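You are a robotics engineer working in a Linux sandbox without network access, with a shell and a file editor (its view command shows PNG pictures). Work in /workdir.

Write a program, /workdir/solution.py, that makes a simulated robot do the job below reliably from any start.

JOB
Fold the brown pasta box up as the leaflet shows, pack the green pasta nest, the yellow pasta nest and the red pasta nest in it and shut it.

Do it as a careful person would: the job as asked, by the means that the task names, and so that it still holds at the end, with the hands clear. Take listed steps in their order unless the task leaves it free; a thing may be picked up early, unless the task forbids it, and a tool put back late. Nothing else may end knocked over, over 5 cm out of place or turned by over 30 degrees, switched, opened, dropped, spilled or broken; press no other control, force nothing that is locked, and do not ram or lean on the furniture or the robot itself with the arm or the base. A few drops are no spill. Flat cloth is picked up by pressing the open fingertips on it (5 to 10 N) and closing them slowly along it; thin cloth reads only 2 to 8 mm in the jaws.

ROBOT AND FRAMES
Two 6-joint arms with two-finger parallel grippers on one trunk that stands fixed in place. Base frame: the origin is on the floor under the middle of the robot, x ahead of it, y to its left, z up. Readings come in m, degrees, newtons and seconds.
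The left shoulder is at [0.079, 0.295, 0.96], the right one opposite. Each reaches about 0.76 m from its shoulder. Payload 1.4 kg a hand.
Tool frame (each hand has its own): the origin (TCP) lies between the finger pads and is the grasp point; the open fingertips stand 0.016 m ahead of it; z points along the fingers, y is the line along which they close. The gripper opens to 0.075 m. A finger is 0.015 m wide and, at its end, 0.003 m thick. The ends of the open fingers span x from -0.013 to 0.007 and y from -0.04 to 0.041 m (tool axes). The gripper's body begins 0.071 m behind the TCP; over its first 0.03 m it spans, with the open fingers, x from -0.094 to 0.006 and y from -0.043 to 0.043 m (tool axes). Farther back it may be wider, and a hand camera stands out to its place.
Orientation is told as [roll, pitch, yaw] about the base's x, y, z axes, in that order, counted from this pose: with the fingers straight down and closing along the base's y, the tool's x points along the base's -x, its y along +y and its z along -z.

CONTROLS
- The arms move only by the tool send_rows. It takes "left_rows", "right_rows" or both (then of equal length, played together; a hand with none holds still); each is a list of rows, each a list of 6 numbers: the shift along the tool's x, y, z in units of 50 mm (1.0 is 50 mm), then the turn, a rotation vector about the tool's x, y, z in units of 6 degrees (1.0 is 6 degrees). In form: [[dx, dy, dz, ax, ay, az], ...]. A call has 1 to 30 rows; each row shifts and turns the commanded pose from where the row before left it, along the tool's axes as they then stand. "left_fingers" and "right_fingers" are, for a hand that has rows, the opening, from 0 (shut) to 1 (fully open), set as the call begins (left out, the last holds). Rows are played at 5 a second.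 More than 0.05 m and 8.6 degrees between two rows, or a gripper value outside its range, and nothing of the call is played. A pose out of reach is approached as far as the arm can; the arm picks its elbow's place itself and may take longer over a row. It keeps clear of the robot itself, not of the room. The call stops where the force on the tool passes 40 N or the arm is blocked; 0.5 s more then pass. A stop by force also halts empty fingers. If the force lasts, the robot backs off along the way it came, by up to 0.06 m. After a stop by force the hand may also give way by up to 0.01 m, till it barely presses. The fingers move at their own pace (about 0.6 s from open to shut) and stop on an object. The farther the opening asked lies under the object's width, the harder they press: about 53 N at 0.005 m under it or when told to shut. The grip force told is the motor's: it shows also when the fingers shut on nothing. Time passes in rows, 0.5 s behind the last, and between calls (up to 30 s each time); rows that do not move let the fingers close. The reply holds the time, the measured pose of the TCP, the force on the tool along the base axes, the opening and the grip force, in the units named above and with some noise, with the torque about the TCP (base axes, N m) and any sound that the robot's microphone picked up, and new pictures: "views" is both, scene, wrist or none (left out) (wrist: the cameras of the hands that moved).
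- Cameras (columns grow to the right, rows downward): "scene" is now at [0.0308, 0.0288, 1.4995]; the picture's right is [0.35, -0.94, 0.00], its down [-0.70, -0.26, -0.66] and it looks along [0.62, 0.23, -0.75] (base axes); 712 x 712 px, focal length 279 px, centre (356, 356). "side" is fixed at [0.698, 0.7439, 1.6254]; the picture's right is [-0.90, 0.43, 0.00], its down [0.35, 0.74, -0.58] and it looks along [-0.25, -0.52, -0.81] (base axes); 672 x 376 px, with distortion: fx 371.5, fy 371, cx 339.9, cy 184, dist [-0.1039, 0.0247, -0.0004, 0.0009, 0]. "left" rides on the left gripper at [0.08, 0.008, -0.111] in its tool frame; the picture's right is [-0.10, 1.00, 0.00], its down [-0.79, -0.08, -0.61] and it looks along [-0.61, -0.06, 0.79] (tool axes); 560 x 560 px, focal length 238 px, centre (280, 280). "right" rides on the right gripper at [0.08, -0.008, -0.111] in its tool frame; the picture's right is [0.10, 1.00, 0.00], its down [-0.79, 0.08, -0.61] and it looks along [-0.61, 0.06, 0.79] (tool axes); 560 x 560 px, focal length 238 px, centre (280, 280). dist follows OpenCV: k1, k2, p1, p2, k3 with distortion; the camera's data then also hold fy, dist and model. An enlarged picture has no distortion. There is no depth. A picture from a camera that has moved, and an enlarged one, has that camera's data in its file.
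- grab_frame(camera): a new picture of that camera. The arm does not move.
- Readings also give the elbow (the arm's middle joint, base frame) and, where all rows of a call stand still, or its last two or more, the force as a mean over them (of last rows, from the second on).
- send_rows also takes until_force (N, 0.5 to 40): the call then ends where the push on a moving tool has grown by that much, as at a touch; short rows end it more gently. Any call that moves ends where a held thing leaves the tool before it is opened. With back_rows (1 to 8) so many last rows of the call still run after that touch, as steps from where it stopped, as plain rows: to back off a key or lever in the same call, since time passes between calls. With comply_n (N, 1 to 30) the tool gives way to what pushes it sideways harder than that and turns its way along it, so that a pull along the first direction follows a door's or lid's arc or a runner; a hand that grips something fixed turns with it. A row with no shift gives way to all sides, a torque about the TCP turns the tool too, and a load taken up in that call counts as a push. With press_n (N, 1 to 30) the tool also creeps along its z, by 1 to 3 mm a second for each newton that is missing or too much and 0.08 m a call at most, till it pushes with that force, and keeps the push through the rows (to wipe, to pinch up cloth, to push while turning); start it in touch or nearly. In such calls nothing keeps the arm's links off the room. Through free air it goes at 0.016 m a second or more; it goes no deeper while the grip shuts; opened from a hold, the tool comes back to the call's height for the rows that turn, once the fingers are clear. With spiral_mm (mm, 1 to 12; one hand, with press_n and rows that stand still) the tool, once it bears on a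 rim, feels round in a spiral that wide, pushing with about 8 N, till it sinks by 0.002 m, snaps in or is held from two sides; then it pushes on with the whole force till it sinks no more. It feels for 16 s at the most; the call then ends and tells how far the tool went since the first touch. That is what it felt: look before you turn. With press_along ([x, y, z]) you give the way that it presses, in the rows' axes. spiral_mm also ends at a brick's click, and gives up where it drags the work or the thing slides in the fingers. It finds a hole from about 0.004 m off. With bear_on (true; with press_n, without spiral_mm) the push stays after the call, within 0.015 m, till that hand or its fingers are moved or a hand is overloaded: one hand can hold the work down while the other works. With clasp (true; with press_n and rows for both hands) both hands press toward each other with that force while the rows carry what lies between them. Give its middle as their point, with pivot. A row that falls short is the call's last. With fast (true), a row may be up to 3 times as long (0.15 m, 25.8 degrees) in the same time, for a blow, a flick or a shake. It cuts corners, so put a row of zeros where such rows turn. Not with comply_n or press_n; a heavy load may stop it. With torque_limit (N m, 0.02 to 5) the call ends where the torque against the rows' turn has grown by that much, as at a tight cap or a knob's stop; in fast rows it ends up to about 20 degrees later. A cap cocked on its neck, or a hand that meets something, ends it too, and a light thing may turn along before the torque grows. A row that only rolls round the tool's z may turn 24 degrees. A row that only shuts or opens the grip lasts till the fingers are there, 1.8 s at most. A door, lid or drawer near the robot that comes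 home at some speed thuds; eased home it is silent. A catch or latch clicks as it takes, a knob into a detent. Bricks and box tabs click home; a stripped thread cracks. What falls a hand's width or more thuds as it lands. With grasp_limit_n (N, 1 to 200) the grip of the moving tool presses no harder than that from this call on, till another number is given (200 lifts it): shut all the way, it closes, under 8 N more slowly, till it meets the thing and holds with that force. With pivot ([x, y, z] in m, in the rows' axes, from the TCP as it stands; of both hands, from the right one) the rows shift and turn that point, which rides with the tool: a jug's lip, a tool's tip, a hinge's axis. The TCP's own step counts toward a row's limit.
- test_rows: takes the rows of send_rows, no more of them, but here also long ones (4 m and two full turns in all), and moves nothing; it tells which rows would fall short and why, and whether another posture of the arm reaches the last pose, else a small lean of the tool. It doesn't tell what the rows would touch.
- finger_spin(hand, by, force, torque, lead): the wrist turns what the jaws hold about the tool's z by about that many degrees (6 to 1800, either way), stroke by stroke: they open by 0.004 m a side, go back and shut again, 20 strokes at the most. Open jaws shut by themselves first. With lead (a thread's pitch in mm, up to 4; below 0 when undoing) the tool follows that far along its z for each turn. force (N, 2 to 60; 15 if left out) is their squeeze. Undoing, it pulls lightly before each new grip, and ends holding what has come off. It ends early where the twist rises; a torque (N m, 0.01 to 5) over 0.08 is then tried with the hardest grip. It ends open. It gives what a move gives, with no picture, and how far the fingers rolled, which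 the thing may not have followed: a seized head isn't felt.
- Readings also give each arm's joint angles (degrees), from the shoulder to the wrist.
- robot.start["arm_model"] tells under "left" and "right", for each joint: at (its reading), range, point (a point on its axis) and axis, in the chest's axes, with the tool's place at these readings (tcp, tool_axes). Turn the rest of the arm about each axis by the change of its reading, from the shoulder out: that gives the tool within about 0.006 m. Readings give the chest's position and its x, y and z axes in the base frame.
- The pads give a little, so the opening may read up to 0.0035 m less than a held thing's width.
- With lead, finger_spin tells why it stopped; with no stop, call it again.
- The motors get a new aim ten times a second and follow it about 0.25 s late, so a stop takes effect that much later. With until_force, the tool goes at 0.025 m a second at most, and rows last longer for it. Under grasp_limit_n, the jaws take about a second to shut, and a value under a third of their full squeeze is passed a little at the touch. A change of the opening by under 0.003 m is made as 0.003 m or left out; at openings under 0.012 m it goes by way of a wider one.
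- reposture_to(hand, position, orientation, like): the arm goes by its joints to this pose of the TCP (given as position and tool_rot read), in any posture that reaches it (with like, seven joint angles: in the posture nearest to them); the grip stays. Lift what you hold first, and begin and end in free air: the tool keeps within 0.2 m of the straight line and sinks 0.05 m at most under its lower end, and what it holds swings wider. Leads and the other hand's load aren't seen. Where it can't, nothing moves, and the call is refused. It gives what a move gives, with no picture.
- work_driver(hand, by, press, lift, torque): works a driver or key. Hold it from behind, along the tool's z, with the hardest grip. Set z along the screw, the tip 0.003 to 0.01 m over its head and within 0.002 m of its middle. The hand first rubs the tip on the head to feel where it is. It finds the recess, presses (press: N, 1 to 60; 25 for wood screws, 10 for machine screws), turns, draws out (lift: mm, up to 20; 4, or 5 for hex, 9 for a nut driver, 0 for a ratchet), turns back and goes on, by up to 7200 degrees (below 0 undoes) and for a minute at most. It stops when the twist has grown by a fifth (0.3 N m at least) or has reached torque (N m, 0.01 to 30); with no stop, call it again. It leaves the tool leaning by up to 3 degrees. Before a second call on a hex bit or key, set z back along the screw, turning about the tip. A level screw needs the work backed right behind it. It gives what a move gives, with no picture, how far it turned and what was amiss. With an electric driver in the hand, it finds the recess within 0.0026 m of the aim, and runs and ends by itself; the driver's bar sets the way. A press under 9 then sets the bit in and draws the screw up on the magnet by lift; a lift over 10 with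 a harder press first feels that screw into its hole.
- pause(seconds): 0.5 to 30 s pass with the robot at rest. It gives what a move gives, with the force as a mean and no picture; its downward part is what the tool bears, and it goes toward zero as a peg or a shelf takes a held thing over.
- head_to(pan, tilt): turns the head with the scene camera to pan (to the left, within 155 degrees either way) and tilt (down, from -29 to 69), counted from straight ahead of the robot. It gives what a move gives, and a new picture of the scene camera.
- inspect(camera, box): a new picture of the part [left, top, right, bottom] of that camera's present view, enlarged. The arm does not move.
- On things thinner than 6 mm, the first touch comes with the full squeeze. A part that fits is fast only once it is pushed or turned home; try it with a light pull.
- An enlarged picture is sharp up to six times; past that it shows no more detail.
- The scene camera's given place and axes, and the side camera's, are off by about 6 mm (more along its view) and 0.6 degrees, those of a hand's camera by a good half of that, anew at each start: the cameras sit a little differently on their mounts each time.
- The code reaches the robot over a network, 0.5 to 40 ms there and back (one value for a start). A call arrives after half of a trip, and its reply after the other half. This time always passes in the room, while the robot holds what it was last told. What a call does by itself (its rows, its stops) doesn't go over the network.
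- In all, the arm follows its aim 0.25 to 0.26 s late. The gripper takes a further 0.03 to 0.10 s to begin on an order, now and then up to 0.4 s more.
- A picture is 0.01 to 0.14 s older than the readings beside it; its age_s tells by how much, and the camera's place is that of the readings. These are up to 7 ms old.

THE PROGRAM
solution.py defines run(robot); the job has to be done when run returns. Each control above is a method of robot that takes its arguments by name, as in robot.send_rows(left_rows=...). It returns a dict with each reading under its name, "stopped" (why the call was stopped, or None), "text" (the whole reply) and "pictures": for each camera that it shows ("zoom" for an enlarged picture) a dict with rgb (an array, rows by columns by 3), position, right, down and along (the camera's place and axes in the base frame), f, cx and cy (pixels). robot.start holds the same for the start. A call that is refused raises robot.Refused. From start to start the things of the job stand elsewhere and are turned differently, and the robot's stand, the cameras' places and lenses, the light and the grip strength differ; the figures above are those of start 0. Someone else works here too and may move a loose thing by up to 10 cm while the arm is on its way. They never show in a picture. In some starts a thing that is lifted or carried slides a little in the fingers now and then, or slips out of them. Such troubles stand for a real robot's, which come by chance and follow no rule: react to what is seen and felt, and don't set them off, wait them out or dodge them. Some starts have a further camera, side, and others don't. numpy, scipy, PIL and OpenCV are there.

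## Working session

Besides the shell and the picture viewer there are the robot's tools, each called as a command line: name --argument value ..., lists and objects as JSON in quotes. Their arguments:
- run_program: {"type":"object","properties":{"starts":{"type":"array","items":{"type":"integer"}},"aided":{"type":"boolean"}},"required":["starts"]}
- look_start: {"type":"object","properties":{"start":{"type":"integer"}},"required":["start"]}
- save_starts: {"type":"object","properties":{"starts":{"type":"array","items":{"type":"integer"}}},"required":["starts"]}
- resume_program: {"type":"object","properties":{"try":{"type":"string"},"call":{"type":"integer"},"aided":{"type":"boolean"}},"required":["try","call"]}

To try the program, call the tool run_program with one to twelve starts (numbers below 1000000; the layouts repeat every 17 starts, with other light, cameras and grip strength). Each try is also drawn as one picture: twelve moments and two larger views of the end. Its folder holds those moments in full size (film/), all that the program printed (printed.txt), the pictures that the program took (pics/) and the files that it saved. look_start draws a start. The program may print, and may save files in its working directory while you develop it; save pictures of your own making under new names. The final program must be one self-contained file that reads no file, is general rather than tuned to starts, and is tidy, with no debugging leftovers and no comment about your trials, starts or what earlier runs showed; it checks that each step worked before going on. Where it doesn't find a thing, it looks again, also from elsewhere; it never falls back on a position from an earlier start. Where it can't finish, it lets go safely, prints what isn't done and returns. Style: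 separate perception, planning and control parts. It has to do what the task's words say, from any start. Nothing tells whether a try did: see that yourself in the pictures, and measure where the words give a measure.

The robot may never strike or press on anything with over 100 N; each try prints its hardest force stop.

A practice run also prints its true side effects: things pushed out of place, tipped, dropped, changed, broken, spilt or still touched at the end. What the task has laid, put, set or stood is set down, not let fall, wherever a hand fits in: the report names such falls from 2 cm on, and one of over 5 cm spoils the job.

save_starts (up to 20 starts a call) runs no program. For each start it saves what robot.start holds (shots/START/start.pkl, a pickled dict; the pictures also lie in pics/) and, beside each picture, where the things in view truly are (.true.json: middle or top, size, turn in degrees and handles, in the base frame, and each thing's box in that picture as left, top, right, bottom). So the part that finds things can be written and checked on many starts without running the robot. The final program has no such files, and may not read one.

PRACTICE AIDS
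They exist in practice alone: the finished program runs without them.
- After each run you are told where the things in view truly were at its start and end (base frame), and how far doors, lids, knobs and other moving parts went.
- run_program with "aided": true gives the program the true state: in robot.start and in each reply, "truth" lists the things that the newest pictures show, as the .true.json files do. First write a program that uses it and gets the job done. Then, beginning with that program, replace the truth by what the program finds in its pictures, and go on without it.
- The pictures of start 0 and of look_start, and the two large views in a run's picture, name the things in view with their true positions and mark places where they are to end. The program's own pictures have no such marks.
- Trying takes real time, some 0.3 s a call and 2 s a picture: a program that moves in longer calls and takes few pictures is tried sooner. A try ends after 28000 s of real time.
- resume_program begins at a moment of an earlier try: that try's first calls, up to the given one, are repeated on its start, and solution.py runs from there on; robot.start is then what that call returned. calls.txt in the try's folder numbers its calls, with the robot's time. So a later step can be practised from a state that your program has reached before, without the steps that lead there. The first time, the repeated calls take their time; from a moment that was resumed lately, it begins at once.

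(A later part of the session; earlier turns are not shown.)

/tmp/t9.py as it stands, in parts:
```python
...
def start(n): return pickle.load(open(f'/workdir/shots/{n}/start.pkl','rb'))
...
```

```bash
cd /workdir; sed -n 1,75p src/g_rig.py; cat dev/xr2.py | head -40; sed -n 1,200p dev/harness.py
```

```text
# ======================================================================================
# Control: the motors
# ======================================================================================

FAST, STEADY, SLOW = 35.0, 12.0, 4.0


class Rig:
    """Moves the arms along paths of motor angles and keeps track of what they were told."""

    def __init__(self, robot):
        self.robot, self.reply = robot, robot.start
        self.arms = {hand: Arm(robot.start, hand) for hand in HANDS}
        self.clicks, self.astray = 0, set()
        self.aims = {hand: self.read(hand) for hand in HANDS}

    def read(self, hand):
        return self.arms[hand].read_joints(self.reply)

    def joints(self, hand):
        return self.arms[hand].true_joints(self.read(hand), self.aims[hand])

    def tool(self, hand):
        return self.arms[hand].tool(self.joints(hand))

    def gap(self, hand):
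        return self.reply[hand + '_finger_gap'] * 1000

    def outline(self, hand):
        arm, gap = self.arms[hand], self.gap(hand)
        return np.vstack([arm.outline(self.joints(hand), gap), arm.told_outline(self.aims[hand], gap)])

    def hear(self, reply):
        self.reply = reply
        self.clicks += reply['text'].count('click')

    def wait(self, seconds):
        self.hear(self.robot.pause(seconds=seconds))

    def resync(self):
        """After a move that fell short, the robot's aim is not quite known. In free air it can be set anew."""
        for hand in sorted(self.astray):
            tool = self.arms[hand].chain.forward(self.aims[hand])
            orientation = Rotation.from_matrix(tool[:3, :3] * [-1, 1, -1]).as_euler('xyz', degrees=True)
            with contextlib.suppress(self.robot.Refused):
                self.hear(self.robot.reposture_to(hand=hand, position=(tool[:3, 3] / 1000).tolist(), orientation=orientation.tolist(),
                                                  like=list(self.reply[hand + '_joint angles'])))
                self.astray.remove(hand)

    def push(self, hand, spot):
        return self.arms[hand].push(self.read(hand), self.aims[hand], spot)

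    def felt(self, hand):
        return np.linalg.norm(self.reply[hand + '_contact_force'])

    def _rows(self, paths, pace):
        """The hands' aims, in step with each other and about pace mm apart."""
        count = max(len(aims) for aims in paths.values())
        share = np.linspace(0, 1, 4 * count + 21)
        fine, cost = {}, 1e-9
        for hand, aims in paths.items():
            aims = np.vstack([self.aims[hand], aims])
            fine[hand] = resample(share, np.linspace(0, 1, len(aims)), aims)
            tools = self.arms[hand].chain.forward(fine[hand])
            steps = untwist(inverse(tools[:-1]) @ tools[1:])
            cost = np.maximum(cost, np.linalg.norm(steps[:, :3], axis=1) / pace)
            cost = np.maximum(cost, np.degrees(np.linalg.norm(steps[:, 3:], axis=1)) / min(7.5, 0.5 * pace))
        cost = np.r_[0, np.cumsum(cost)]
        marks = np.linspace(0, cost[-1], int(np.ceil(cost[-1])) + 1)[1:]
        return {hand: resample(marks, cost, aims) for hand, aims in fine.items()}

    def play(self, paths, pace=STEADY, gaps=None, rest=0, **options):
        """Sends each hand in paths along its aims. Tells whether they ran to the end."""
"""logs the state at the moment of resuming"""
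def develop(robot,resume,**k):
    p=Proxy(robot); j=restore(p,resume); h=j.hands
    rd={k:h.read(k) for k in HANDS}; F={k:h.reply[k+'_contact_force'] for k in HANDS}
    for c in ('scene','left','right'): p.grab_frame(camera=c)
    b=Box(Dev.map@Dev.frame,dict(Dev.angles)); log('TRUE',show(Dev.angles),fmt(b.frame[:2,3],1),round(yaw(b.frame),1))
    for k in HANDS:
        T=inverse(b.frame)@h.arms[k].tool(h.arms[k].true_joints(rd[k],rd[k]))
        log(k,'tips',place(T,(0,32,TIP)),place(T,(0,-32,TIP)),'z',T[:3,2],'x',T[:3,0],'F',F[k])


# ---------------------------------------------------------------- development harness
import pickle,time,traceback,os
np.set_printoptions(precision=1, suppress=True, linewidth=170)
_log=open('log.txt','w')
def log(*a): print(*a,file=_log,flush=True)
SHORT={'left side':'L','right side':'R','left front ear':'lf','right front ear':'rf','left back ear':'lb','right back ear':'rb','front wall':'F','wall top':'T','inner wall':'I','back wall':'B','lid':'D','flap':'P','left wing':'lw','right wing':'rw'}
TRUE={'lid flap':'flap','left lid wing':'left wing','right lid wing':'right wing'}
def mem(): import resource; return resource.getrusage(resource.RUSAGE_SELF).ru_maxrss//1024
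def yaw(f): return np.degrees(np.arctan2(f[1,0],f[0,0]))
def fmt(v,k=0): return ','.join(f'{x:.{k}f}' for x in v)
def show(a): return ' '.join(f'{k}={a[n]:.0f}' for n,k in SHORT.items() if abs(a.get(n,0))>0.5)
class Dev:
    truth=False; fresh=[]; calls=0; angles={}; frame=None; tilt=0; nests={}; map=np.eye(4); looks=[]; job=None; step=0; t=0; spots={}; said=''; trace=[]; tag=None
class Proxy:
    def __init__(s,robot): s.last=''; s.r=robot; s.start=robot.start; s.Refused=robot.Refused; s.note(robot.start)
    def note(s,r):
        Dev.t=r.get('t',Dev.t)
        if 'truth' in r: Dev.fresh=Dev.fresh*(s.last=='inspect')+[TRUE.get(t['name'][16:],t['name'][16:]) for t in r['truth']]
        for t in r.get('truth',[]):
            n=t['name'][16:]; n=TRUE.get(n,n)
            if t['name']=='brown pasta box': Dev.frame=pose([t['centre'][0]*1000,t['centre'][1]*1000,750],turn(Z,t['yaw'])); Dev.tilt=t['tilt']
            elif t['name'].startswith('brown pasta box') and n in PANELS: Dev.angles[n]=t['now']
            elif t['name'].endswith('pasta nest'): Dev.nests[t['name'].split()[0]]=np.r_[np.array(t['centre'])*1000-12*Z,t['tilt']]
    def __getattr__(s,name):
        def call(**k):
            Dev.calls+=1; r=getattr(s.r,name)(**k); s.note(r); s.last=name
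            for l in r['text'].split('\n'):
                if 'heard' in l or 'out of reach' in l: log('   !!',l[:120] if 'heard' in l else l[:300],len(k.get('left_rows',k.get('right_rows',[]))))
            if r.get('stopped'): log('   STOP',Dev.calls,str(r['stopped'])[:90])
            return r
        return call
def true_box(box): return box if Dev.frame is None else Box(Dev.map@Dev.frame,dict(Dev.angles),box.nests)
def wrap(cls,name):
    def deco(f):
        old=getattr(cls,name); setattr(cls,name,lambda s,*a,**k:f(s,lambda:old(s,*a,**k),*a,**k))
    return deco
@wrap(Rig,'play')
def _(s,old,paths,pace=STEADY,gaps=None,**k):
    ok=old()
    if pace<FAST and s.box is not None:
        b=true_box(s.box); out=[]
        for h in paths:
            spot=Dev.spots.get(h,TIP*Z); out.append(f"{h[0]} {fmt(place(inverse(b.frame)@s.tool(h),spot))} F{fmt(b.frame[:3,:3].T@s.push(h,spot))} R{np.linalg.norm(s.reply[h+'_contact_force']):.0f}"+(f" g{s.gap(h):.0f}" if s.gap(h)>1.5 else ''))
        Dev.trace.append(dict(call=Dev.calls,tag=Dev.tag,frame=b.frame,angles=dict(Dev.angles),**{h:(s.read(h),s.aims[h],s.reply[h+'_contact_force'],s.reply[h+'_torque'],Dev.spots.get(h)) for h in paths}))
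        now=show(Dev.angles).split()+([f'@{fmt(b.frame[:2,3])},{yaw(b.frame):.0f}']+[f'tilt{Dev.tilt}']*(Dev.tilt>0) if Dev.frame is not None else [])
        log('     .',Dev.calls,' | '.join(out),'||',' '.join(x for x in now if x not in Dev.said)); Dev.said=now
    return ok
for _n in ('_lift','_hoist','_push','_roll','_squeeze','_lay','_lug','_carry','_slide','_shut'):
    @wrap(Hands,_n)
    def _(s,old,k,*a,**kw):
        Dev.spots[k.hand]=k.spot; log('    ',k.manner); return old()
@wrap(Hands,'perform')
def _(s,old,plan,**k):
    for k in plan[::-1]: Dev.spots[k.hand]=k.spot
    d=lambda k:f"{k.manner}:{k.hand[0]}{k.cost:.1f} z({fmt((s.box.frame[:3,:3].T@k.tools[0,:3,2])*100)})x({fmt((s.box.frame[:3,:3].T@k.tools[0,:3,0])*10)})"
    log('  PLAN',' '.join(map(d,plan)),*([fmt(plan[0].boxes[-1].frame[:2,3]),round(yaw(plan[0].boxes[-1].frame))] if plan[0].manner in('lug','slide') else []))
    try: return old()
    except Mishap as e: log('  MISHAP',e); raise
@wrap(Rig,'resync')
def _(s,old):
    a=set(s.astray); lag=lambda:[fmt(np.degrees(s.read(h)-s.aims[h]),1) for h in sorted(a)]; b=lag(); t=Dev.t; old()
    if a: log('  resync',b,'>',lag(),s.astray,f'{Dev.t-t:.1f}s')
@wrap(Hands,'withdraw')
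def _(s,old): log('  withdraw'); old()
def record(kind,view,*a): Dev.looks.append((kind,Dev.calls-2*(kind=='box'),view.frame,view.f,view.centre,np.packbits(view.open),*a))
@wrap(Eyes,'zoom')
def _(s,old,*a): Dev.view=old(); return Dev.view
@wrap(Eyes,'from_hand')
def _(s,old,*a): Dev.view=old(); return Dev.view
@wrap(Eyes,'watch')
def _(s,old,hand,box):
    v=old(); raw=s.rig.arms[hand].eye(s.rig.read(hand),s.rig.aims[hand]); d=place(v.frame@inverse(raw),box.frame[:3,3])-box.frame[:3,3]
    Dev.side.append((hand,Dev.calls,raw,v.f,v.centre,np.packbits(v.open))); Dev.note+=f' {hand[0]}{np.linalg.norm(d):.0f}/{agreement(v,box)[0]:.2f}'; return v
@wrap(Eyes,'find_box')
def _(s,old,box,worked,usual):
    t=time.process_time(); Dev.side=[]; Dev.note=''
    try: found,q=old()
    except Trouble:
        if not Dev.truth: raise
        found,q=box,0.3; log('  LOST')
    tb=true_box(found); stale={n:found.angles[n] for n in SHORT if n not in Dev.fresh}; tb=tb.folded(stale); pack=lambda b:(b.frame,b.angles,b.nests); record('box',Dev.view,pack(box),worked,pack(tb),pack(found),Dev.side[-2:])
    e=inverse(tb.frame)@found.frame; bad={n:found.angles[n]-tb.angles[n] for n in SHORT if abs(found.angles[n]-tb.angles[n])>2.5}
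    log(f'  LOOK #{Dev.calls} t={Dev.t:.0f} q={q:.2f}{Dev.note} @{fmt(found.frame[:2,3])},{yaw(found.frame):.0f} err {fmt(e[:2,3],1)},{yaw(e):.1f} [{show(bad)}] cpu {time.process_time()-t:.0f}:',show(tb.angles),*(['stale',*map(SHORT.get,stale)] if 0<len(stale)<14 else []))
    if Dev.truth=='big':
        fix={n:tb.angles[n] for n,v in bad.items() if abs(v)>15 and n not in FRONT[1:]}; far=np.linalg.norm(e[:2,3])>5 or abs(yaw(e))>3
        if fix or far: log('  REPAIR',show(fix),far); found=tb if far or 'front wall' in fix else found.folded(fix)
    elif Dev.truth: found=tb if np.linalg.norm(e[:2,3])>4 or abs(yaw(e))>2 else tb.at(found.frame)
    return found,q
@wrap(Job,'check_box')
def _(s,old):
    try: old()
    finally: log(f'    check {agreement(Dev.view,s.box)[0]:.2f}/{s.quality:.2f}')
@wrap(Eyes,'find_lid')
def _(s,old,hand,box):
    f=old(); v=Dev.view; tb=true_box(box); pack=lambda b:(b.frame,b.angles,b.nests); record('lid',v,pack(box),pack(tb),pack(f))
    e=lambda b:fmt(place(inverse(box.frame),flap_edge(b))[1:]); log(f'    lid plan {e(box)} seen {e(f)} true {e(tb)} q={agreement(v,f,family("lid"))[0]:.2f}'); return f
@wrap(Job,'check_nest')
def _(s,old,colour,hand):
    try: old(); log('    nest off',find_nests(Dev.view,s.loose[colour]+0.7*NEST_HEIGHT*Z,70)[colour]-s.loose[colour])
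    finally: record('nest',Dev.view,colour,s.loose[colour],{c:place(Dev.map,p[:3]) for c,p in Dev.nests.items()})
@wrap(Job,'look_for_nests')
def _(s,old):
    if Dev.step==0 and Dev.frame is not None: Dev.map=s.box.frame@inverse(Dev.frame)
    old(); all_=s.loose|{c:place(s.box.frame,(*p,CARD)) for c,p in s.box.nests.items()}
    log(f'  NESTS #{Dev.calls}',*[f"{c} {fmt(s.box.nests.get(c,p))}"+(f" err {fmt(p-place(Dev.map,Dev.nests[c][:3]))}"+(f" tilt{Dev.nests[c][3]}" if Dev.nests[c][3] else '') if c in Dev.nests else '')+';' for c,p in all_.items()])
    checkpoint(s)
@wrap(Job,'look')
def _(s,old,*a): old(); checkpoint(s)
def plain(b): return dict(vars(b))
def checkpoint(j):
    h=j.hands; os.makedirs('ck',exist_ok=True)
    pickle.dump(dict(step=Dev.step,map=Dev.map,arms={n:(a.offsets,a.shift,a.mount) for n,a in h.arms.items()},start=Dev.start,aims=h.aims,clicks=h.clicks,box=(h.box.frame,h.box.angles,h.box.nests),
        skews=j.eyes.skews,astray=h.astray,eyes=(j.eyes.error,{k:(v if k!='rgb' else np.zeros(v.shape[:2]+(0,),'u1')) for k,v in j.eyes.picture.items()}),table=(j.table.height,plain(j.table.top),[plain(b) for b in j.table.tall],[plain(b) for b in j.table.low]),
        job={k:v for k,v in vars(j).items() if k not in('hands','eyes','table')}),open(f'ck/{Dev.calls}.pkl','wb'))
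    pickle.dump(Dev.looks,open('looks.pkl','wb'))
def make(cls,d): o=cls.__new__(cls); vars(o).update(d); return o
def restore(p,path):
    c=pickle.load(open(path,'rb')); now=p.start; Dev.start=c['start']; p.start=Dev.start|{'pictures':{h:v|{'rgb':np.zeros((560,560,0),'u1')} for h,v in Dev.start['pictures'].items()}}; j=Job(p); h=j.hands; h.reply=now
    for n,a in h.arms.items(): a.offsets,a.shift,a.mount=c['arms'][n]
    h.aims,h.clicks,h.box=c['aims'],c['clicks'],Box(*c['box']); j.eyes.error,j.eyes.picture=c['eyes']; j.eyes.skews=c.get('skews',j.eyes.skews); h.astray=c.get('astray',set(HANDS)); vars(j).update(c['job'])
    t=c['table']; j.table=make(Table,dict(height=t[0],top=make(Block,t[1]),tall=[make(Block,b) for b in t[2]],low=[make(Block,b) for b in t[3]])); h.planner=Planner(h.arms,j.table); j.mind_nests()
    Dev.map,Dev.step,Dev.calls=c['map'],c['step'],int(os.path.basename(path)[:-4])
    if 'left_position' not in now: h.reply=p.pause(seconds=0.5)
    return j
def develop(robot,truth=True,resume=None,first=None,last=99,extra=None,only=range(99)):
    Dev.truth=truth; p=Proxy(robot)
    if isinstance(resume,str) and not resume.startswith('/'):
        def off(r):
            run,call=r.split(':'); ls=open(f'/workdir/runs/{run}/calls.txt').read().split('\n'); return min(abs(float(l.split()[1])-robot.start['t']) for l in ls if l.split()[:1]==[call]) if 't' in robot.start else 0
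        run,call=min(resume.split(),key=off).split(':'); resume=f'/workdir/runs/{run}/ck/{call}.pkl'; log('resume',resume,robot.start.get('t'),list(robot.start)[:6])
    if resume: j=restore(p,resume)
    else:
        Dev.start={k:v for k,v in robot.start.items() if k not in('pictures','truth')}|{'pictures':{h:{k:v for k,v in robot.start['pictures'][h].items() if k!='rgb'} for h in HANDS}}; j=Job(p); j.hands.astray=set(HANDS)
    Dev.job=j
    try:
        for i,(name,step) in enumerate(j.steps()):
            if (Dev.step if first is None else first)<=i<=last and i in only:
                Dev.step=i; log(f'== {i} {name} t={Dev.t:.0f} mem={mem()}'); step()
        if extra: extra(j)
        log('DONE',f't={Dev.t:.0f} cpu={time.process_time():.0f} mem={mem()}')
    except (Trouble,Mishap) as e: log('TROUBLE',e); j.let_go()
    except Exception: log('CRASH',traceback.format_exc()[-900:])
    pickle.dump(Dev.trace,open('trace.pkl','wb'))
    pickle.dump(Dev.looks,open('looks.pkl','wb'))
```

```bash
cd /workdir; cat > solution.py <<'E'
def run(robot):
    print([l for l in robot.start['text'].split('\n') if 'heard' in l or 'stop' in l], robot.start.get('t'))
    r = robot.grab_frame(camera='scene')
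    print([(t['name'][16:], t.get('now')) for t in r['truth'] if t['name'].startswith('brown pasta box ')])
E
```

```text
(no output)
```

resume_program --try "095_start131" --call 283 --aided true

```text
start 131: the program ran to its end; ended at 613 s after 1 calls; force stops 0; side effects: none; picture: runs/096_start131/film.png
truly, at the start (base frame, m): brown pasta box middle [0.357, 0.104, 0.751], turned 45.0 degrees; green pasta nest middle [0.514, -0.208, 0.771], turned -42.0 degrees; brown pasta box inside top [0.356, 0.106, 0.753], turned 45.0 degrees; yellow pasta nest middle [0.574, -0.141, 0.771], turned 8.0 degrees; red pasta nest middle [0.634, -0.074, 0.771], turned 58.0 degrees; brown pasta box back wall middle [0.286, 0.176, 0.751], turned to -0.0 degrees (shut 90.0, open 0.0); brown pasta box right back ear middle [0.368, 0.257, 0.751], turned to 0.0 degrees (shut 90.0, open 0.0); brown pasta box right side middle [0.439, 0.186, 0.751], turned to 0.0 degrees (shut 90.0, open 0.0); brown pasta box left back ear middle [0.204, 0.093, 0.751], turned to 0.0 degrees (shut 90.0, open 0.0); brown pasta box lid middle [0.218, 0.243, 0.751], turned to 0.0 degrees (shut 90.0, open 0.0); brown pasta box left side middle [0.275, 0.022, 0.751], turned to 0.0 degrees (shut 90.0, open 0.0); brown pasta box left front ear middle [0.348, -0.05, 0.751], turned to -0.0 degrees (shut 90.0, open 0.0); brown pasta box front wall middle [0.428, 0.033, 0.751], turned to -0.0 degrees (shut 90.0, open 0.0); brown pasta box right lid wing middle [0.29, 0.32, 0.751], turned to 0.0 degrees (shut 90.0, open 0.0); brown pasta box left lid wing middle [0.141, 0.171, 0.751], turned to 0.0 degrees (shut 90.0, open 0.0); brown pasta box wall top middle [0.447, 0.014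, 0.751], turned to -0.0 degrees (shut 90.0, open 0.0)
truly, at the end (base frame, m): brown pasta box middle [0.371, 0.069, 0.752], turned 17.0 degrees; green pasta nest middle [0.514, -0.208, 0.771], turned -42.0 degrees; brown pasta box inside top [0.37, 0.07, 0.753], turned 17.0 degrees; yellow pasta nest middle [0.574, -0.141, 0.771], turned 8.0 degrees; red pasta nest middle [0.634, -0.074, 0.771], turned 58.0 degrees; box leaflet middle [0.441, 0.472, 0.883], turned -47.0 degrees; brown pasta box lid flap middle [0.288, 0.344, 0.752], turned to 0.0 degrees (shut 90.0, open 0.0); brown pasta box right lid wing middle [0.414, 0.29, 0.752], turned to 0.0 degrees (shut 90.0, open 0.0); brown pasta box lid middle [0.314, 0.257, 0.751], turned to 0.0 degrees (shut 90.0, open 0.0); brown pasta box right back ear middle [0.412, 0.157, 0.776], turned to 91.2 degrees (shut 90.0, open 0.0); brown pasta box left lid wing middle [0.213, 0.229, 0.752], turned to 0.1 degrees (shut 90.0, open 0.0); brown pasta box back wall middle [0.342, 0.165, 0.752], turned to -0.0 degrees (shut 90.0, open 0.0); brown pasta box left back ear middle [0.288, 0.119, 0.776], turned to 92.5 degrees (shut 90.0, open 0.0); brown pasta box right side middle [0.459, 0.095, 0.776], turned to 88.3 degrees (shut 90.0, open 0.0); brown pasta box left side middle [0.282, 0.042, 0.776], turned to 88.3 degrees (shut 90.0, open 0.0)
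truly, parts that move: brown pasta box back wall turns from 90 (shut) to 0 (open) degrees: -0 at the start, -0.1 to 1.8 on the way, -0 at the end; brown pasta box right back ear turns from 90 (shut) to 0 (open) degrees: 0 at the start, -4 to 153.9 on the way, 91.2 at the end; brown pasta box right side turns from 90 (shut) to 0 (open) degrees: 0 at the start, 0 to 136.5 on the way, 88.3 at the end; brown pasta box left back ear turns from 90 (shut) to 0 (open) degrees: 0 at the start, -2.9 to 160.3 on the way, 92.5 at the end; brown pasta box lid turns from 90 (shut) to 0 (open) degrees: 0 at the start, 0 to 0.1 on the way, 0 at the end; brown pasta box left side turns from 90 (shut) to 0 (open) degrees: 0 at the start, 0 to 135.9 on the way, 88.3 at the end; brown pasta box left front ear turns from 90 (shut) to 0 (open) degrees: -0 at the start, -2.9 to 136.4 on the way, 89.6 at the end; brown pasta box front wall turns from 90 (shut) to 0 (open) degrees: -0 at the start, -0 to 93.4 on the way, 89.7 at the end
[] 613.1
[('inside', None), ('lid flap', 0.0), ('right lid wing', 0.0), ('lid', 0.0), ('right back ear', 91.2), ('left lid wing', 0.1), ('back wall', -0.0), ('left back ear', 92.5), ('right side', 88.3), ('left side', 88.3)]
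```

```bash
cd /workdir; cat > solution.py <<'E'
def run(robot):
    print([l for l in robot.start['text'].split('\n') if 'heard' in l or 'stop' in l], robot.start.get('t'))
    seen = {}
    def note(r):
        seen.update({t['name'][16:]: t.get('now') for t in r['truth'] if t['name'].startswith('brown pasta box ')})
    note(robot.start)
    for c in ('scene', 'right', 'left'):
        note(robot.grab_frame(camera=c))
    note(robot.inspect(camera='scene', box=[480, 370, 560, 500]))
    note(robot.inspect(camera='scene', box=[500, 400, 540, 470]))
    print(seen)
E
cat runs/095_start131/pics/323_zoom.json | head -c 1500; grep -h -A12 "^     squeeze\|^     roll" runs/087_start122/log.txt | head -5; grep -h -B8 -A3 "heard" runs/079_start51/log.txt runs/079_start62/log.txt | cut -c1-170 | head -60
```

```text
{"position": [0.0282, 0.0039, 1.4895], "right": [0.0521, -0.9986, 0.0], "down": [-0.8276, -0.0432, -0.5596], "along": [0.5588, 0.0292, -0.8288], "f": 1214.3, "cx": 579.0, "cy": 97.8, "age_s": 0.026}     roll
     . 307 r -2,-61,57 F-0,5,-3 R12 g61 | l 1,99,3 F-0,1,-14 R17 || L=76 R=78 lf=111 rf=109 F=94 T=54 I=2
     . 308 r -2,-59,55 F-0,5,-10 R14 g61 | l 1,99,3 F-1,1,-14 R18 || L=79 R=79 lf=116 rf=116 T=65
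     . 309 r -1,-58,55 F1,7,-18 R22 g61 | l 1,99,3 F-1,1,-14 R17 || L=80 R=80 lf=117 rf=117 T=67
     . 310 r -2,-60,53 F-1,4,1 R6 g61 | l 1,99,3 F-1,1,-14 R17 || T=68
     . 272 r 3,-31,5 F0,0,-6 R9 g28 | l 2,99,4 F-0,0,-20 R23 || L=90 I=58
     . 273 r 1,-41,8 F-1,-0,3 R11 g8 | l 2,98,4 F-0,-0,-20 R21 || L=88 R=88 T=69 I=111 B=1 tilt1
     . 274 r 1,-40,10 F0,0,1 R3 g9 | l 2,98,4 F-0,-0,-20 R21 || B=2 tilt2
     . 275 r 4,-40,5 F-1,3,-17 R24 g9 | l 2,98,4 F-0,-0,-20 R20 || T=74 I=107
     . 276 r 2,-41,5 F1,0,-0 R5 g9 | l 2,98,4 F-0,-0,-21 R21 || I=106 tilt1
     . 277 r 1,-40,5 F0,-0,0 R8 g44 || T=75 I=104
     . 278 r 4,-40,67 F0,-0,0 R6 g44 || T=76 I=103
     . 279 r 4,-40,68 F0,0,-0 R7 || 
   !! heard: click, click 10
     . 280 r -4,-40,53 F2,2,-8 R9 || L=89 R=89 T=81 I=98
     . 281 r -2,-40,82 F1,-0,1 R2 || 
     . 282 l 1,98,14 F0,1,1 R3 || 
--
     . 316 r 0,-41,2 F-0,-0,4 R9 g8 | l 0,98,2 F0,1,-14 R20 || L=88 R=88 T=71 I=110 tilt1
     . 317 r 0,-42,3 F-1,-0,3 R9 g9 | l 0,98,2 F0,1,-14 R21 || T=70 B=1
     . 318 r 1,-43,-0 F-1,3,-17 R23 g9 | l 0,98,2 F0,1,-14 R20 || T=74 I=106
     . 319 r 1,-42,1 F0,0,0 R7 g9 | l 0,98,3 F0,1,-14 R20 || T=75
     . 320 r -1,-47,1 F0,1,-0 R5 g44 || T=76 I=103
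     . 321 r 0,-46,58 F-1,-0,3 R4 g44 || R=89 T=77 I=102
     . 322 r -1,-45,58 F-1,-0,2 R7 || L=89
     . 323 r -3,-46,49 F-0,2,-7 R13 || T=79 I=100
   !! heard: click, click 8
     . 324 r -3,-46,47 F0,4,-17 R24 || T=80 I=98
     . 325 r -4,-48,72 F-1,-1,3 R6 || 
     . 326 l -1,100,10 F1,0,4 R5 || 
```

resume_program --try "095_start131" --call 283 --aided true

```text
start 131: the program ran to its end; ended at 613 s after 5 calls; force stops 0; side effects: none; picture: runs/097_start131/film.png
truly, at the start (base frame, m): brown pasta box middle [0.357, 0.104, 0.751], turned 45.0 degrees; green pasta nest middle [0.514, -0.208, 0.771], turned -42.0 degrees; brown pasta box inside top [0.356, 0.106, 0.753], turned 45.0 degrees; yellow pasta nest middle [0.574, -0.141, 0.771], turned 8.0 degrees; red pasta nest middle [0.634, -0.074, 0.771], turned 58.0 degrees; brown pasta box back wall middle [0.286, 0.176, 0.751], turned to -0.0 degrees (shut 90.0, open 0.0); brown pasta box right back ear middle [0.368, 0.257, 0.751], turned to 0.0 degrees (shut 90.0, open 0.0); brown pasta box right side middle [0.439, 0.186, 0.751], turned to 0.0 degrees (shut 90.0, open 0.0); brown pasta box left back ear middle [0.204, 0.093, 0.751], turned to 0.0 degrees (shut 90.0, open 0.0); brown pasta box lid middle [0.218, 0.243, 0.751], turned to 0.0 degrees (shut 90.0, open 0.0); brown pasta box left side middle [0.275, 0.022, 0.751], turned to 0.0 degrees (shut 90.0, open 0.0); brown pasta box left front ear middle [0.348, -0.05, 0.751], turned to -0.0 degrees (shut 90.0, open 0.0); brown pasta box front wall middle [0.428, 0.033, 0.751], turned to -0.0 degrees (shut 90.0, open 0.0); brown pasta box right lid wing middle [0.29, 0.32, 0.751], turned to 0.0 degrees (shut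 90.0, open 0.0); brown pasta box left lid wing middle [0.141, 0.171, 0.751], turned to 0.0 degrees (shut 90.0, open 0.0); brown pasta box wall top middle [0.447, 0.014, 0.751], turned to -0.0 degrees (shut 90.0, open 0.0)
truly, at the end (base frame, m): brown pasta box middle [0.371, 0.069, 0.752], turned 17.0 degrees; green pasta nest middle [0.514, -0.208, 0.771], turned -42.0 degrees; brown pasta box inside top [0.37, 0.07, 0.753], turned 17.0 degrees; yellow pasta nest middle [0.574, -0.141, 0.771], turned 8.0 degrees; red pasta nest middle [0.634, -0.074, 0.771], turned 58.0 degrees; box leaflet middle [0.441, 0.472, 0.883], turned -47.0 degrees; brown pasta box lid flap middle [0.288, 0.344, 0.752], turned to 0.0 degrees (shut 90.0, open 0.0); brown pasta box right lid wing middle [0.414, 0.29, 0.752], turned to 0.0 degrees (shut 90.0, open 0.0); brown pasta box lid middle [0.314, 0.257, 0.751], turned to 0.0 degrees (shut 90.0, open 0.0); brown pasta box right back ear middle [0.412, 0.157, 0.776], turned to 91.2 degrees (shut 90.0, open 0.0); brown pasta box left lid wing middle [0.213, 0.229, 0.752], turned to 0.1 degrees (shut 90.0, open 0.0); brown pasta box back wall middle [0.342, 0.165, 0.752], turned to -0.0 degrees (shut 90.0, open 0.0); brown pasta box left back ear middle [0.288, 0.119, 0.776], turned to 92.5 degrees (shut 90.0, open 0.0); brown pasta box right side middle [0.459, 0.095, 0.776], turned to 88.3 degrees (shut 90.0, open 0.0); brown pasta box left side middle [0.282, 0.042, 0.776], turned to 88.3 degrees (shut 90.0, open 0.0)
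truly, parts that move: brown pasta box back wall turns from 90 (shut) to 0 (open) degrees: -0 at the start, -0 to -0 on the way, -0 at the end; brown pasta box right back ear turns from 90 (shut) to 0 (open) degrees: 0 at the start, 0 to 91.2 on the way, 91.2 at the end; brown pasta box right side turns from 90 (shut) to 0 (open) degrees: 0 at the start, 0 to 88.3 on the way, 88.3 at the end; brown pasta box left back ear turns from 90 (shut) to 0 (open) degrees: 0 at the start, 0 to 92.5 on the way, 92.5 at the end; brown pasta box lid turns from 90 (shut) to 0 (open) degrees: 0 at the start, 0 to 0 on the way, 0 at the end; brown pasta box left side turns from 90 (shut) to 0 (open) degrees: 0 at the start, 0 to 88.3 on the way, 88.3 at the end; brown pasta box left front ear turns from 90 (shut) to 0 (open) degrees: -0 at the start, -0 to -0 on the way, -0 at the end; brown pasta box front wall turns from 90 (shut) to 0 (open) degrees: -0 at the start, -0 to -0 on the way, -0 at the end
[] 613.1
{'inside': None, 'lid flap': 0.0, 'right lid wing': 0.0, 'lid': 0.0, 'right back ear': 91.2, 'left lid wing': 0.1, 'back wall': -0.0, 'left back ear': 92.5, 'right side': 88.3, 'left side': 88.3}
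```

```bash
cd /workdir; cat > solution.py <<'E'
def run(robot):
    print(robot.start['text'][:900])
    print({t['name'][16:]: t.get('now') for t in robot.start['truth'] if t['name'].startswith('brown pasta box ')})
E
grep -h -A6 "heard" runs/079_start51/log.txt | grep LOOK | cut -c1-250;  grep -h "heard" runs/0[6-9]*/log.txt | sed 's/ [0-9]*$//' | sort | uniq -c
```

```text
  LOOK #286 t=608 q=0.37 l3/0.34 r11/0.41 @369,184,44 err 0.2,-0.6,0.0 [] cpu 1: L=90 R=89 lf=89 rf=90 lb=92 rb=90 F=89 T=81 I=97 stale L lf F I
     46    !! heard: click, click
```

resume_program --try "095_start131" --call 275 --aided true

```text
start 131: the program ran to its end; ended at 604 s after 0 calls; force stops 0; side effects: pasta box roll is still touched; pasta box back is still touched; picture: runs/098_start131/film.png
truly, at the start (base frame, m): brown pasta box middle [0.357, 0.104, 0.751], turned 45.0 degrees; green pasta nest middle [0.514, -0.208, 0.771], turned -42.0 degrees; brown pasta box inside top [0.356, 0.106, 0.753], turned 45.0 degrees; yellow pasta nest middle [0.574, -0.141, 0.771], turned 8.0 degrees; red pasta nest middle [0.634, -0.074, 0.771], turned 58.0 degrees; brown pasta box back wall middle [0.286, 0.176, 0.751], turned to -0.0 degrees (shut 90.0, open 0.0); brown pasta box right back ear middle [0.368, 0.257, 0.751], turned to 0.0 degrees (shut 90.0, open 0.0); brown pasta box right side middle [0.439, 0.186, 0.751], turned to 0.0 degrees (shut 90.0, open 0.0); brown pasta box left back ear middle [0.204, 0.093, 0.751], turned to 0.0 degrees (shut 90.0, open 0.0); brown pasta box lid middle [0.218, 0.243, 0.751], turned to 0.0 degrees (shut 90.0, open 0.0); brown pasta box left side middle [0.275, 0.022, 0.751], turned to 0.0 degrees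 (shut 90.0, open 0.0); brown pasta box left front ear middle [0.348, -0.05, 0.751], turned to -0.0 degrees (shut 90.0, open 0.0); brown pasta box front wall middle [0.428, 0.033, 0.751], turned to -0.0 degrees (shut 90.0, open 0.0); brown pasta box right lid wing middle [0.29, 0.32, 0.751], turned to 0.0 degrees (shut 90.0, open 0.0); brown pasta box left lid wing middle [0.141, 0.171, 0.751], turned to 0.0 degrees (shut 90.0, open 0.0); brown pasta box wall top middle [0.447, 0.014, 0.751], turned to -0.0 degrees (shut 90.0, open 0.0)
truly, at the end (base frame, m): brown pasta box middle [0.371, 0.069, 0.751], turned 17.0 degrees; green pasta nest middle [0.514, -0.208, 0.771], turned -42.0 degrees; brown pasta box inside top [0.37, 0.07, 0.753], turned 17.0 degrees; yellow pasta nest middle [0.574, -0.141, 0.771], turned 8.0 degrees; red pasta nest middle [0.634, -0.074, 0.771], turned 58.0 degrees; brown pasta box wall top middle [0.392, -0.002, 0.801], turned to 70.3 degrees (shut 90.0, open 0.0); brown pasta box back wall middle [0.342, 0.165, 0.751], turned to -0.0 degrees (shut 90.0, open 0.0); brown pasta box inner wall middle [0.391, 0.002, 0.778], turned to 107.5 degrees (shut 90.0, open 0.0); brown pasta box front wall middle [0.393, -0.005, 0.776], turned to 89.7 degrees (shut 90.0, open 0.0); brown pasta box left back ear middle [0.288, 0.119, 0.776], turned to 92.5 degrees (shut 90.0, open 0.0); brown pasta box right back ear middle [0.412, 0.157, 0.776], turned to 91.2 degrees (shut 90.0, open 0.0); brown pasta box right front ear middle [0.452, 0.017, 0.776], turned to 89.6 degrees (shut 90.0, open 0.0); brown pasta box left front ear middle [0.332, -0.02, 0.776], turned to 89.6 degrees (shut 90.0, open 0.0); brown pasta box lid middle [0.314, 0.257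, 0.752], turned to 0.0 degrees (shut 90.0, open 0.0); brown pasta box right side middle [0.459, 0.095, 0.776], turned to 88.3 degrees (shut 90.0, open 0.0); brown pasta box left side middle [0.282, 0.042, 0.776], turned to 88.3 degrees (shut 90.0, open 0.0)
truly, parts that move: brown pasta box back wall turns from 90 (shut) to 0 (open) degrees: -0 at the start, -0.1 to 1.8 on the way, -0 at the end; brown pasta box right back ear turns from 90 (shut) to 0 (open) degrees: 0 at the start, -4 to 153.9 on the way, 91.2 at the end; brown pasta box right side turns from 90 (shut) to 0 (open) degrees: 0 at the start, 0 to 136.5 on the way, 88.3 at the end; brown pasta box left back ear turns from 90 (shut) to 0 (open) degrees: 0 at the start, -2.9 to 160.3 on the way, 92.5 at the end; brown pasta box lid turns from 90 (shut) to 0 (open) degrees: 0 at the start, 0 to 0.1 on the way, 0 at the end; brown pasta box left side turns from 90 (shut) to 0 (open) degrees: 0 at the start, 0 to 135.9 on the way, 88.3 at the end; brown pasta box left front ear turns from 90 (shut) to 0 (open) degrees: -0 at the start, -2.9 to 136.4 on the way, 89.6 at the end; brown pasta box front wall turns from 90 (shut) to 0 (open) degrees: -0 at the start, -0 to 93.4 on the way, 89.7 at the end
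t: 604.0
left_position: [0.3412, 0.154, 0.7756]
left_tool_rot: [-11.1, 1.2, 44.9]
left_contact_force: [0.9, 1.2, 17.4]
left_mean force: [0.37, 1.6, 16.99]
left_torque: [0.2, 0.18, -0.06]
left_finger_gap: 0.0
left_grip_force: 44.1
left_joint angles: [17.1, 24.2, 0.0, 128.6, 17.9, 83.8, 62.7]
left_elbow: [0.182, 0.2621, 1.2009]
right_position: [0.3914, -0.0027, 0.8104]
right_tool_rot: [-0.2, 1.4, 16.0]
right_contact_force: [-0.5, -1.1, 29.6]
right_mean force: [-0.21, -0.93, 29.09]
right_torque: [0.06, -0.15, -0.01]
right_finger_gap: 0.0
right_grip_force: 43.6
right_joint angles: [39.5, 57.9, 0.0, 57.4, 66.0, 89.6, 23.5]
right_elbow: [0.2481, -0.145, 1.0998]
right joints allow a turn about the tool's z of: [90.0, -140.0]
chest position: [-0.0006, -0.0001, 0.9601]
chest axes: [[1.0, 0.0, 0.0005], [0.0, 1.0, 0.0001], [-0.0005, -0.0001, 1.0]]
head pan, tilt: [3.0, 56.0]
{'inside': None, 'wall top': 70.3, 'back wall': -0.0, 'inner wall': 107.5, 'front wall': 89.7, 'left back ear': 92.5, 'right back ear': 91.2, 'right front ear': 89.6, 'left front ear': 89.6, 'lid': 0.0, 'right side': 88.3, 'left side': 88.3}
```

```bash
cd /workdir
for f in runs/0[6-9]*/log.txt; do r=$(basename $(dirname $f)); if [[ $r > 064 ]]; then a=$(grep -c "^     roll" $f); b=$(grep -c "^     squeeze" $f); h=$(grep -c heard $f); [ $a -gt 0 ] && echo -n "$r:$a/$b/$h "; fi; done; echo; for f in runs/07[39]*/log.txt runs/070*/log.txt; do grep -B10 "heard" $f | grep -E "g(7|8|9|10) " | sed -E 's/\| l[^|]*\|\|/||/; s/\| r[^|]*\|\|/||/; s/^ +\. [0-9]+ //' | tr '\n' ';' | cut -c1-260; echo; done
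```

```text
064_start11:5/0/0 064_start14:2/2/0 065_start17:1/0/1 065_start19:1/0/1 066_start18:1/0/1 066_start20:5/0/0 066_start22:1/0/1 067_start20:1/0/1 067_start21:1/0/1 067_start25:1/0/1 067_start32:2/0/1 070_start10:1/0/1 070_start13:1/0/1 070_start16:1/0/1 070_start2:1/1/1 070_start6:1/0/1 070_start7:1/0/1 071_start0:1/1/1 071_start11:1/0/1 071_start12:1/0/1 071_start14:1/0/1 071_start15:2/0/1 071_start16:1/0/1 071_start37:1/0/1 073_start1:1/1/1 073_start26:1/0/1 073_start31:1/0/1 073_start33:1/0/1 073_start34:1/0/1 073_start38:1/0/1 073_start5:1/0/1 073_start8:1/0/1 079_start51:1/0/1 079_start53:1/0/1 079_start54:2/0/1 079_start55:1/1/1 079_start58:1/0/1 079_start62:1/0/1 079_start66:1/0/1 079_start67:1/2/1 082_start114:1/0/1 082_start115:1/0/1 082_start116:1/0/1 082_start117:1/0/1 087_start122:2/0/1 088_start122:2/0/1 093_start122:1/0/1 
r -1,-40,5 F1,0,3 R3 g8 || T=69 I=111 B=1 tilt1;r -2,-41,7 F-0,-0,3 R7 g9 || B=2 tilt2;r -1,-41,3 F-1,3,-17 R25 g9 || T=72 I=108;r -2,-40,3 F0,-0,-0 R6 g9 || T=73 B=1 tilt1;

r -3,-39,3 F1,-0,6 R7 g8 || L=88 R=88 T=71 I=109 B=1 tilt1;r -2,-40,6 F1,1,2 R6 g9 || B=2 tilt2;r -3,-41,1 F-0,3,-16 R23 g9 || L=89 R=89 T=75 I=105;r -2,-41,2 F0,0,-0 R6 g9 || T=76 B=1 tilt1;

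r -2,-42,5 F-2,0,4 R10 g8 || L=88 R=88 T=70 I=110 B=1 tilt1;r -2,-41,5 F-2,0,4 R2 g9 || @381,173,48;r -0,-42,4 F-1,2,-17 R25 g9 || T=73 I=107;r -1,-41,4 F-0,0,1 R0 g9 || ;

r 0,-41,6 F-2,-0,5 R5 g8 || L=88 R=88 T=72 I=108 B=1 @372,178,41 tilt1;r -1,-41,7 F-2,-0,4 R9 g9 || ;

r 1,-40,3 F-2,-0,5 R6 g8 || L=88 R=88 T=72 I=108 B=1 tilt1;r 2,-42,4 F-2,-0,3 R9 g9 || ;r 2,-42,1 F-2,3,-16 R25 g9 || L=89 R=89 T=76 I=104;r 2,-42,1 F-0,-0,2 R3 g9 || ;

r 0,-41,5 F-0,-0,4 R4 g8 || L=88 R=88 T=71 I=109 B=1 tilt1;r 0,-41,6 F0,0,3 R3 g9 || ;

r -1,-41,2 F-0,-0,5 R7 g9 || L=88 R=88 T=71 I=109 B=1 tilt1;r -1,-40,3 F0,0,3 R3 g9 || B=2;r 0,-41,1 F-2,3,-17 R24 g9 || T=74 I=106;r -1,-40,-0 F-0,-0,2 R7 g9 || ;

r -1,-42,7 F-0,-1,2 R7 g8 || L=88 R=88 T=72 I=108 B=1 @422,24,14 tilt1;r -2,-41,7 F-0,-1,2 R5 g9 || B=2 tilt2;r -0,-43,2 F1,3,-16 R18 g9 || L=89 R=89 T=80 I=101;r -1,-41,3 F0,-1,0 R2 g9 || B=1 tilt1;

r 1,-41,8 F-1,-0,3 R11 g8 || L=88 R=88 T=69 I=111 B=1 tilt1;r 1,-40,10 F0,0,1 R3 g9 || B=2 tilt2;r 4,-40,5 F-1,3,-17 R24 g9 || T=74 I=107;r 2,-41,5 F1,0,-0 R5 g9 || I=106 tilt1;

r -1,-43,7 F0,1,3 R5 g8 || L=88 R=88 T=70 I=110 B=2 @334,58,45 tilt2;r -1,-43,8 F0,1,3 R4 g8 || ;r -2,-43,5 F-0,3,-18 R24 g8 || T=72 I=108 @335,58,45;r -2,-43,4 F-0,0,1 R7 g8 || I=109;


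r -2,-41,2 F0,-1,3 R9 g8 || T=78 I=102 B=1 tilt1;r -1,-41,5 F0,0,1 R7 g9 || B=2 tilt2;

r -1,-41,5 F-1,1,2 R4 g8 || L=88 R=88 T=71 I=109 B=1 @346,252,57 tilt1;r -2,-41,6 F-0,1,1 R5 g9 || T=72 B=2 tilt2;r 0,-42,3 F-1,2,-16 R24 g9 || T=74 I=106;r -1,-44,2 F-1,-0,0 R2 g9 || L=89 R=89 T=75 I=105;

r 0,-41,2 F-0,-0,4 R9 g8 || L=88 R=88 T=71 I=110 tilt1;r 0,-42,3 F-1,-0,3 R9 g9 || T=70 B=1;r 1,-43,-0 F-1,3,-17 R23 g9 || T=74 I=106;r 1,-42,1 F0,0,0 R7 g9 || T=75;

r -1,-43,5 F-1,-1,5 R10 g8 || L=88 R=88 T=71 I=110 B=1 tilt1;r -2,-42,6 F-1,-1,4 R3 g9 || ;r 1,-43,3 F-1,3,-15 R21 g9 || T=74 I=106;r -1,-43,4 F-1,-1,2 R3 g9 || T=75;

r 14,-40,4 F1,0,3 R3 g8 || I=110 B=1 @323,212,44 tilt1;r 14,-41,4 F-0,-0,3 R8 g9 || ;r 16,-42,3 F-2,3,-16 R25 g9 || T=72 I=108;r 15,-41,2 F-0,-0,1 R2 g9 || T=73 I=107;

r 2,-43,3 F-3,0,4 R10 g8 || L=88 R=88 T=72 I=109 B=1 @359,222,55 tilt1;r 2,-42,3 F-3,0,5 R3 g9 || I=108;r 2,-43,1 F-2,2,-16 R26 g9 || T=75 I=106;r 1,-42,0 F-2,-0,2 R3 g9 || L=89 R=89 I=105;

r -15,-39,6 F-3,0,5 R3 g8 || L=88 R=88 T=71 I=109 B=2 @366,239,57 tilt2;r -15,-38,7 F-3,0,4 R8 g9 || ;


r -2,-42,6 F-2,-1,5 R5 g8 || L=88 R=88 T=72 I=108 @367,182,44;r -1,-43,8 F-2,-0,4 R3 g9 || B=1 tilt1;

r -0,-41,4 F0,0,5 R9 g8 || I=110 B=1 @331,96,32 tilt1;r 0,-41,7 F0,1,2 R5 g9 || B=2 tilt2;r -0,-42,3 F-0,3,-18 R24 g9 || T=73 I=107;r -0,-40,2 F0,-0,1 R2 g9 || ;


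r -21,-41,4 F-2,1,4 R7 g8 || L=88 R=88 T=71 I=109 B=1 tilt1;r -21,-41,4 F-2,1,4 R7 g9 || ;r -19,-41,1 F-2,2,-15 R26 g9 || T=74 I=106 @410,213,58;r -20,-40,1 F-1,-0,2 R7 g9 || ;

r -19,-40,5 F-1,0,4 R5 g8 || L=88 R=88 T=72 I=109 B=1 tilt1;r -19,-39,5 F-1,0,3 R3 g9 || T=71;r -18,-39,2 F-1,3,-16 R27 g9 || T=74 I=106;r -19,-40,3 F1,-0,-0 R5 g9 || L=89 R=89 T=75;
```

resume_program --try "095_start131" --call 268 --aided true

```text
start 131: the program ran to its end; ended at 592 s after 0 calls; force stops 0; side effects: pasta box is still touched; pasta box front is still touched; pasta box inner is still touched; pasta box back is still touched; picture: runs/099_start131/film.png
truly, at the start (base frame, m): brown pasta box middle [0.357, 0.104, 0.751], turned 45.0 degrees; green pasta nest middle [0.514, -0.208, 0.771], turned -42.0 degrees; brown pasta box inside top [0.356, 0.106, 0.753], turned 45.0 degrees; yellow pasta nest middle [0.574, -0.141, 0.771], turned 8.0 degrees; red pasta nest middle [0.634, -0.074, 0.771], turned 58.0 degrees; brown pasta box back wall middle [0.286, 0.176, 0.751], turned to -0.0 degrees (shut 90.0, open 0.0); brown pasta box right back ear middle [0.368, 0.257, 0.751], turned to 0.0 degrees (shut 90.0, open 0.0); brown pasta box right side middle [0.439, 0.186, 0.751], turned to 0.0 degrees (shut 90.0, open 0.0); brown pasta box left back ear middle [0.204, 0.093, 0.751], turned to 0.0 degrees (shut 90.0, open 0.0); brown pasta box lid middle [0.218, 0.243, 0.751], turned to 0.0 degrees (shut 90.0, open 0.0); brown pasta box left side middle [0.275, 0.022, 0.751], turned to 0.0 degrees (shut 90.0, open 0.0); brown pasta box left front ear middle [0.348, -0.05, 0.751], turned to -0.0 degrees (shut 90.0, open 0.0); brown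 pasta box front wall middle [0.428, 0.033, 0.751], turned to -0.0 degrees (shut 90.0, open 0.0); brown pasta box right lid wing middle [0.29, 0.32, 0.751], turned to 0.0 degrees (shut 90.0, open 0.0); brown pasta box left lid wing middle [0.141, 0.171, 0.751], turned to 0.0 degrees (shut 90.0, open 0.0); brown pasta box wall top middle [0.447, 0.014, 0.751], turned to -0.0 degrees (shut 90.0, open 0.0)
truly, at the end (base frame, m): brown pasta box middle [0.371, 0.069, 0.751], turned 17.0 degrees; green pasta nest middle [0.514, -0.208, 0.771], turned -42.0 degrees; brown pasta box inside top [0.37, 0.07, 0.753], turned 17.0 degrees; yellow pasta nest middle [0.574, -0.141, 0.771], turned 8.0 degrees; red pasta nest middle [0.634, -0.074, 0.771], turned 58.0 degrees; brown pasta box front wall middle [0.393, -0.005, 0.776], turned to 89.9 degrees (shut 90.0, open 0.0); brown pasta box inner wall middle [0.391, 0.002, 0.778], turned to 108.9 degrees (shut 90.0, open 0.0); brown pasta box back wall middle [0.342, 0.165, 0.751], turned to -0.0 degrees (shut 90.0, open 0.0); brown pasta box wall top middle [0.392, -0.001, 0.801], turned to 71.3 degrees (shut 90.0, open 0.0); brown pasta box right front ear middle [0.452, 0.017, 0.776], turned to 89.6 degrees (shut 90.0, open 0.0); brown pasta box left front ear middle [0.332, -0.02, 0.776], turned to 89.6 degrees (shut 90.0, open 0.0); brown pasta box left back ear middle [0.288, 0.119, 0.776], turned to 92.5 degrees (shut 90.0, open 0.0); brown pasta box right back ear middle [0.412, 0.157, 0.776], turned to 91.2 degrees (shut 90.0, open 0.0); brown pasta box lid middle [0.314, 0.257, 0.752], turned to 0.1 degrees (shut 90.0, open 0.0); brown pasta box right side middle [0.459, 0.095, 0.776], turned to 88.4 degrees (shut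 90.0, open 0.0); brown pasta box left side middle [0.283, 0.042, 0.776], turned to 88.4 degrees (shut 90.0, open 0.0)
truly, parts that move: brown pasta box back wall turns from 90 (shut) to 0 (open) degrees: -0 at the start, -0.1 to 1.8 on the way, -0 at the end; brown pasta box right back ear turns from 90 (shut) to 0 (open) degrees: 0 at the start, -4 to 153.9 on the way, 91.2 at the end; brown pasta box right side turns from 90 (shut) to 0 (open) degrees: 0 at the start, 0 to 136.5 on the way, 88.4 at the end; brown pasta box left back ear turns from 90 (shut) to 0 (open) degrees: 0 at the start, -2.9 to 160.3 on the way, 92.5 at the end; brown pasta box lid turns from 90 (shut) to 0 (open) degrees: 0 at the start, 0 to 0.1 on the way, 0.1 at the end; brown pasta box left side turns from 90 (shut) to 0 (open) degrees: 0 at the start, 0 to 135.9 on the way, 88.4 at the end; brown pasta box left front ear turns from 90 (shut) to 0 (open) degrees: -0 at the start, -2.9 to 136.4 on the way, 89.6 at the end; brown pasta box front wall turns from 90 (shut) to 0 (open) degrees: -0 at the start, -0 to 93.4 on the way, 89.9 at the end
t: 591.6
left_position: [0.3412, 0.154, 0.7756]
left_tool_rot: [-11.1, 1.2, 44.9]
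left_contact_force: [1.0, 1.3, 17.5]
left_mean force: [0.52, 1.66, 16.98]
left_torque: [0.2, 0.18, -0.07]
left_finger_gap: 0.0
left_grip_force: 44.1
left_joint angles: [17.1, 24.2, 0.0, 128.6, 17.9, 83.8, 62.7]
left_elbow: [0.182, 0.2621, 1.2009]
right_position: [0.3943, -0.001, 0.7668]
right_tool_rot: [0.6, 0.8, 15.7]
right_contact_force: [1.0, 0.6, 24.3]
right_mean force: [0.92, 0.51, 23.8]
right_torque: [0.01, -0.12, 0.0]
right_finger_gap: 0.0091
right_grip_force: 12.4
right_joint angles: [39.2, 61.2, 0.0, 61.2, 58.0, 89.2, 23.5]
right_elbow: [0.2551, -0.141, 1.0868]
left joints allow a turn about the tool's z of: [190.0, -50.0]
right joints allow a turn about the tool's z of: [90.0, -140.0]
chest position: [-0.0005, 0.0, 0.9601]
chest axes: [[1.0, 0.0, 0.0005], [0.0, 1.0, 0.0001], [-0.0005, -0.0001, 1.0
{'inside': None, 'front wall': 89.9, 'inner wall': 108.9, 'back wall': -0.0, 'wall top': 71.3, 'right front ear': 89.6, 'left front ear': 89.6, 'left back ear': 92.5, 'right back ear': 91.2, 'lid': 0.1, 'right side': 88.4, 'left side': 88.4}
```

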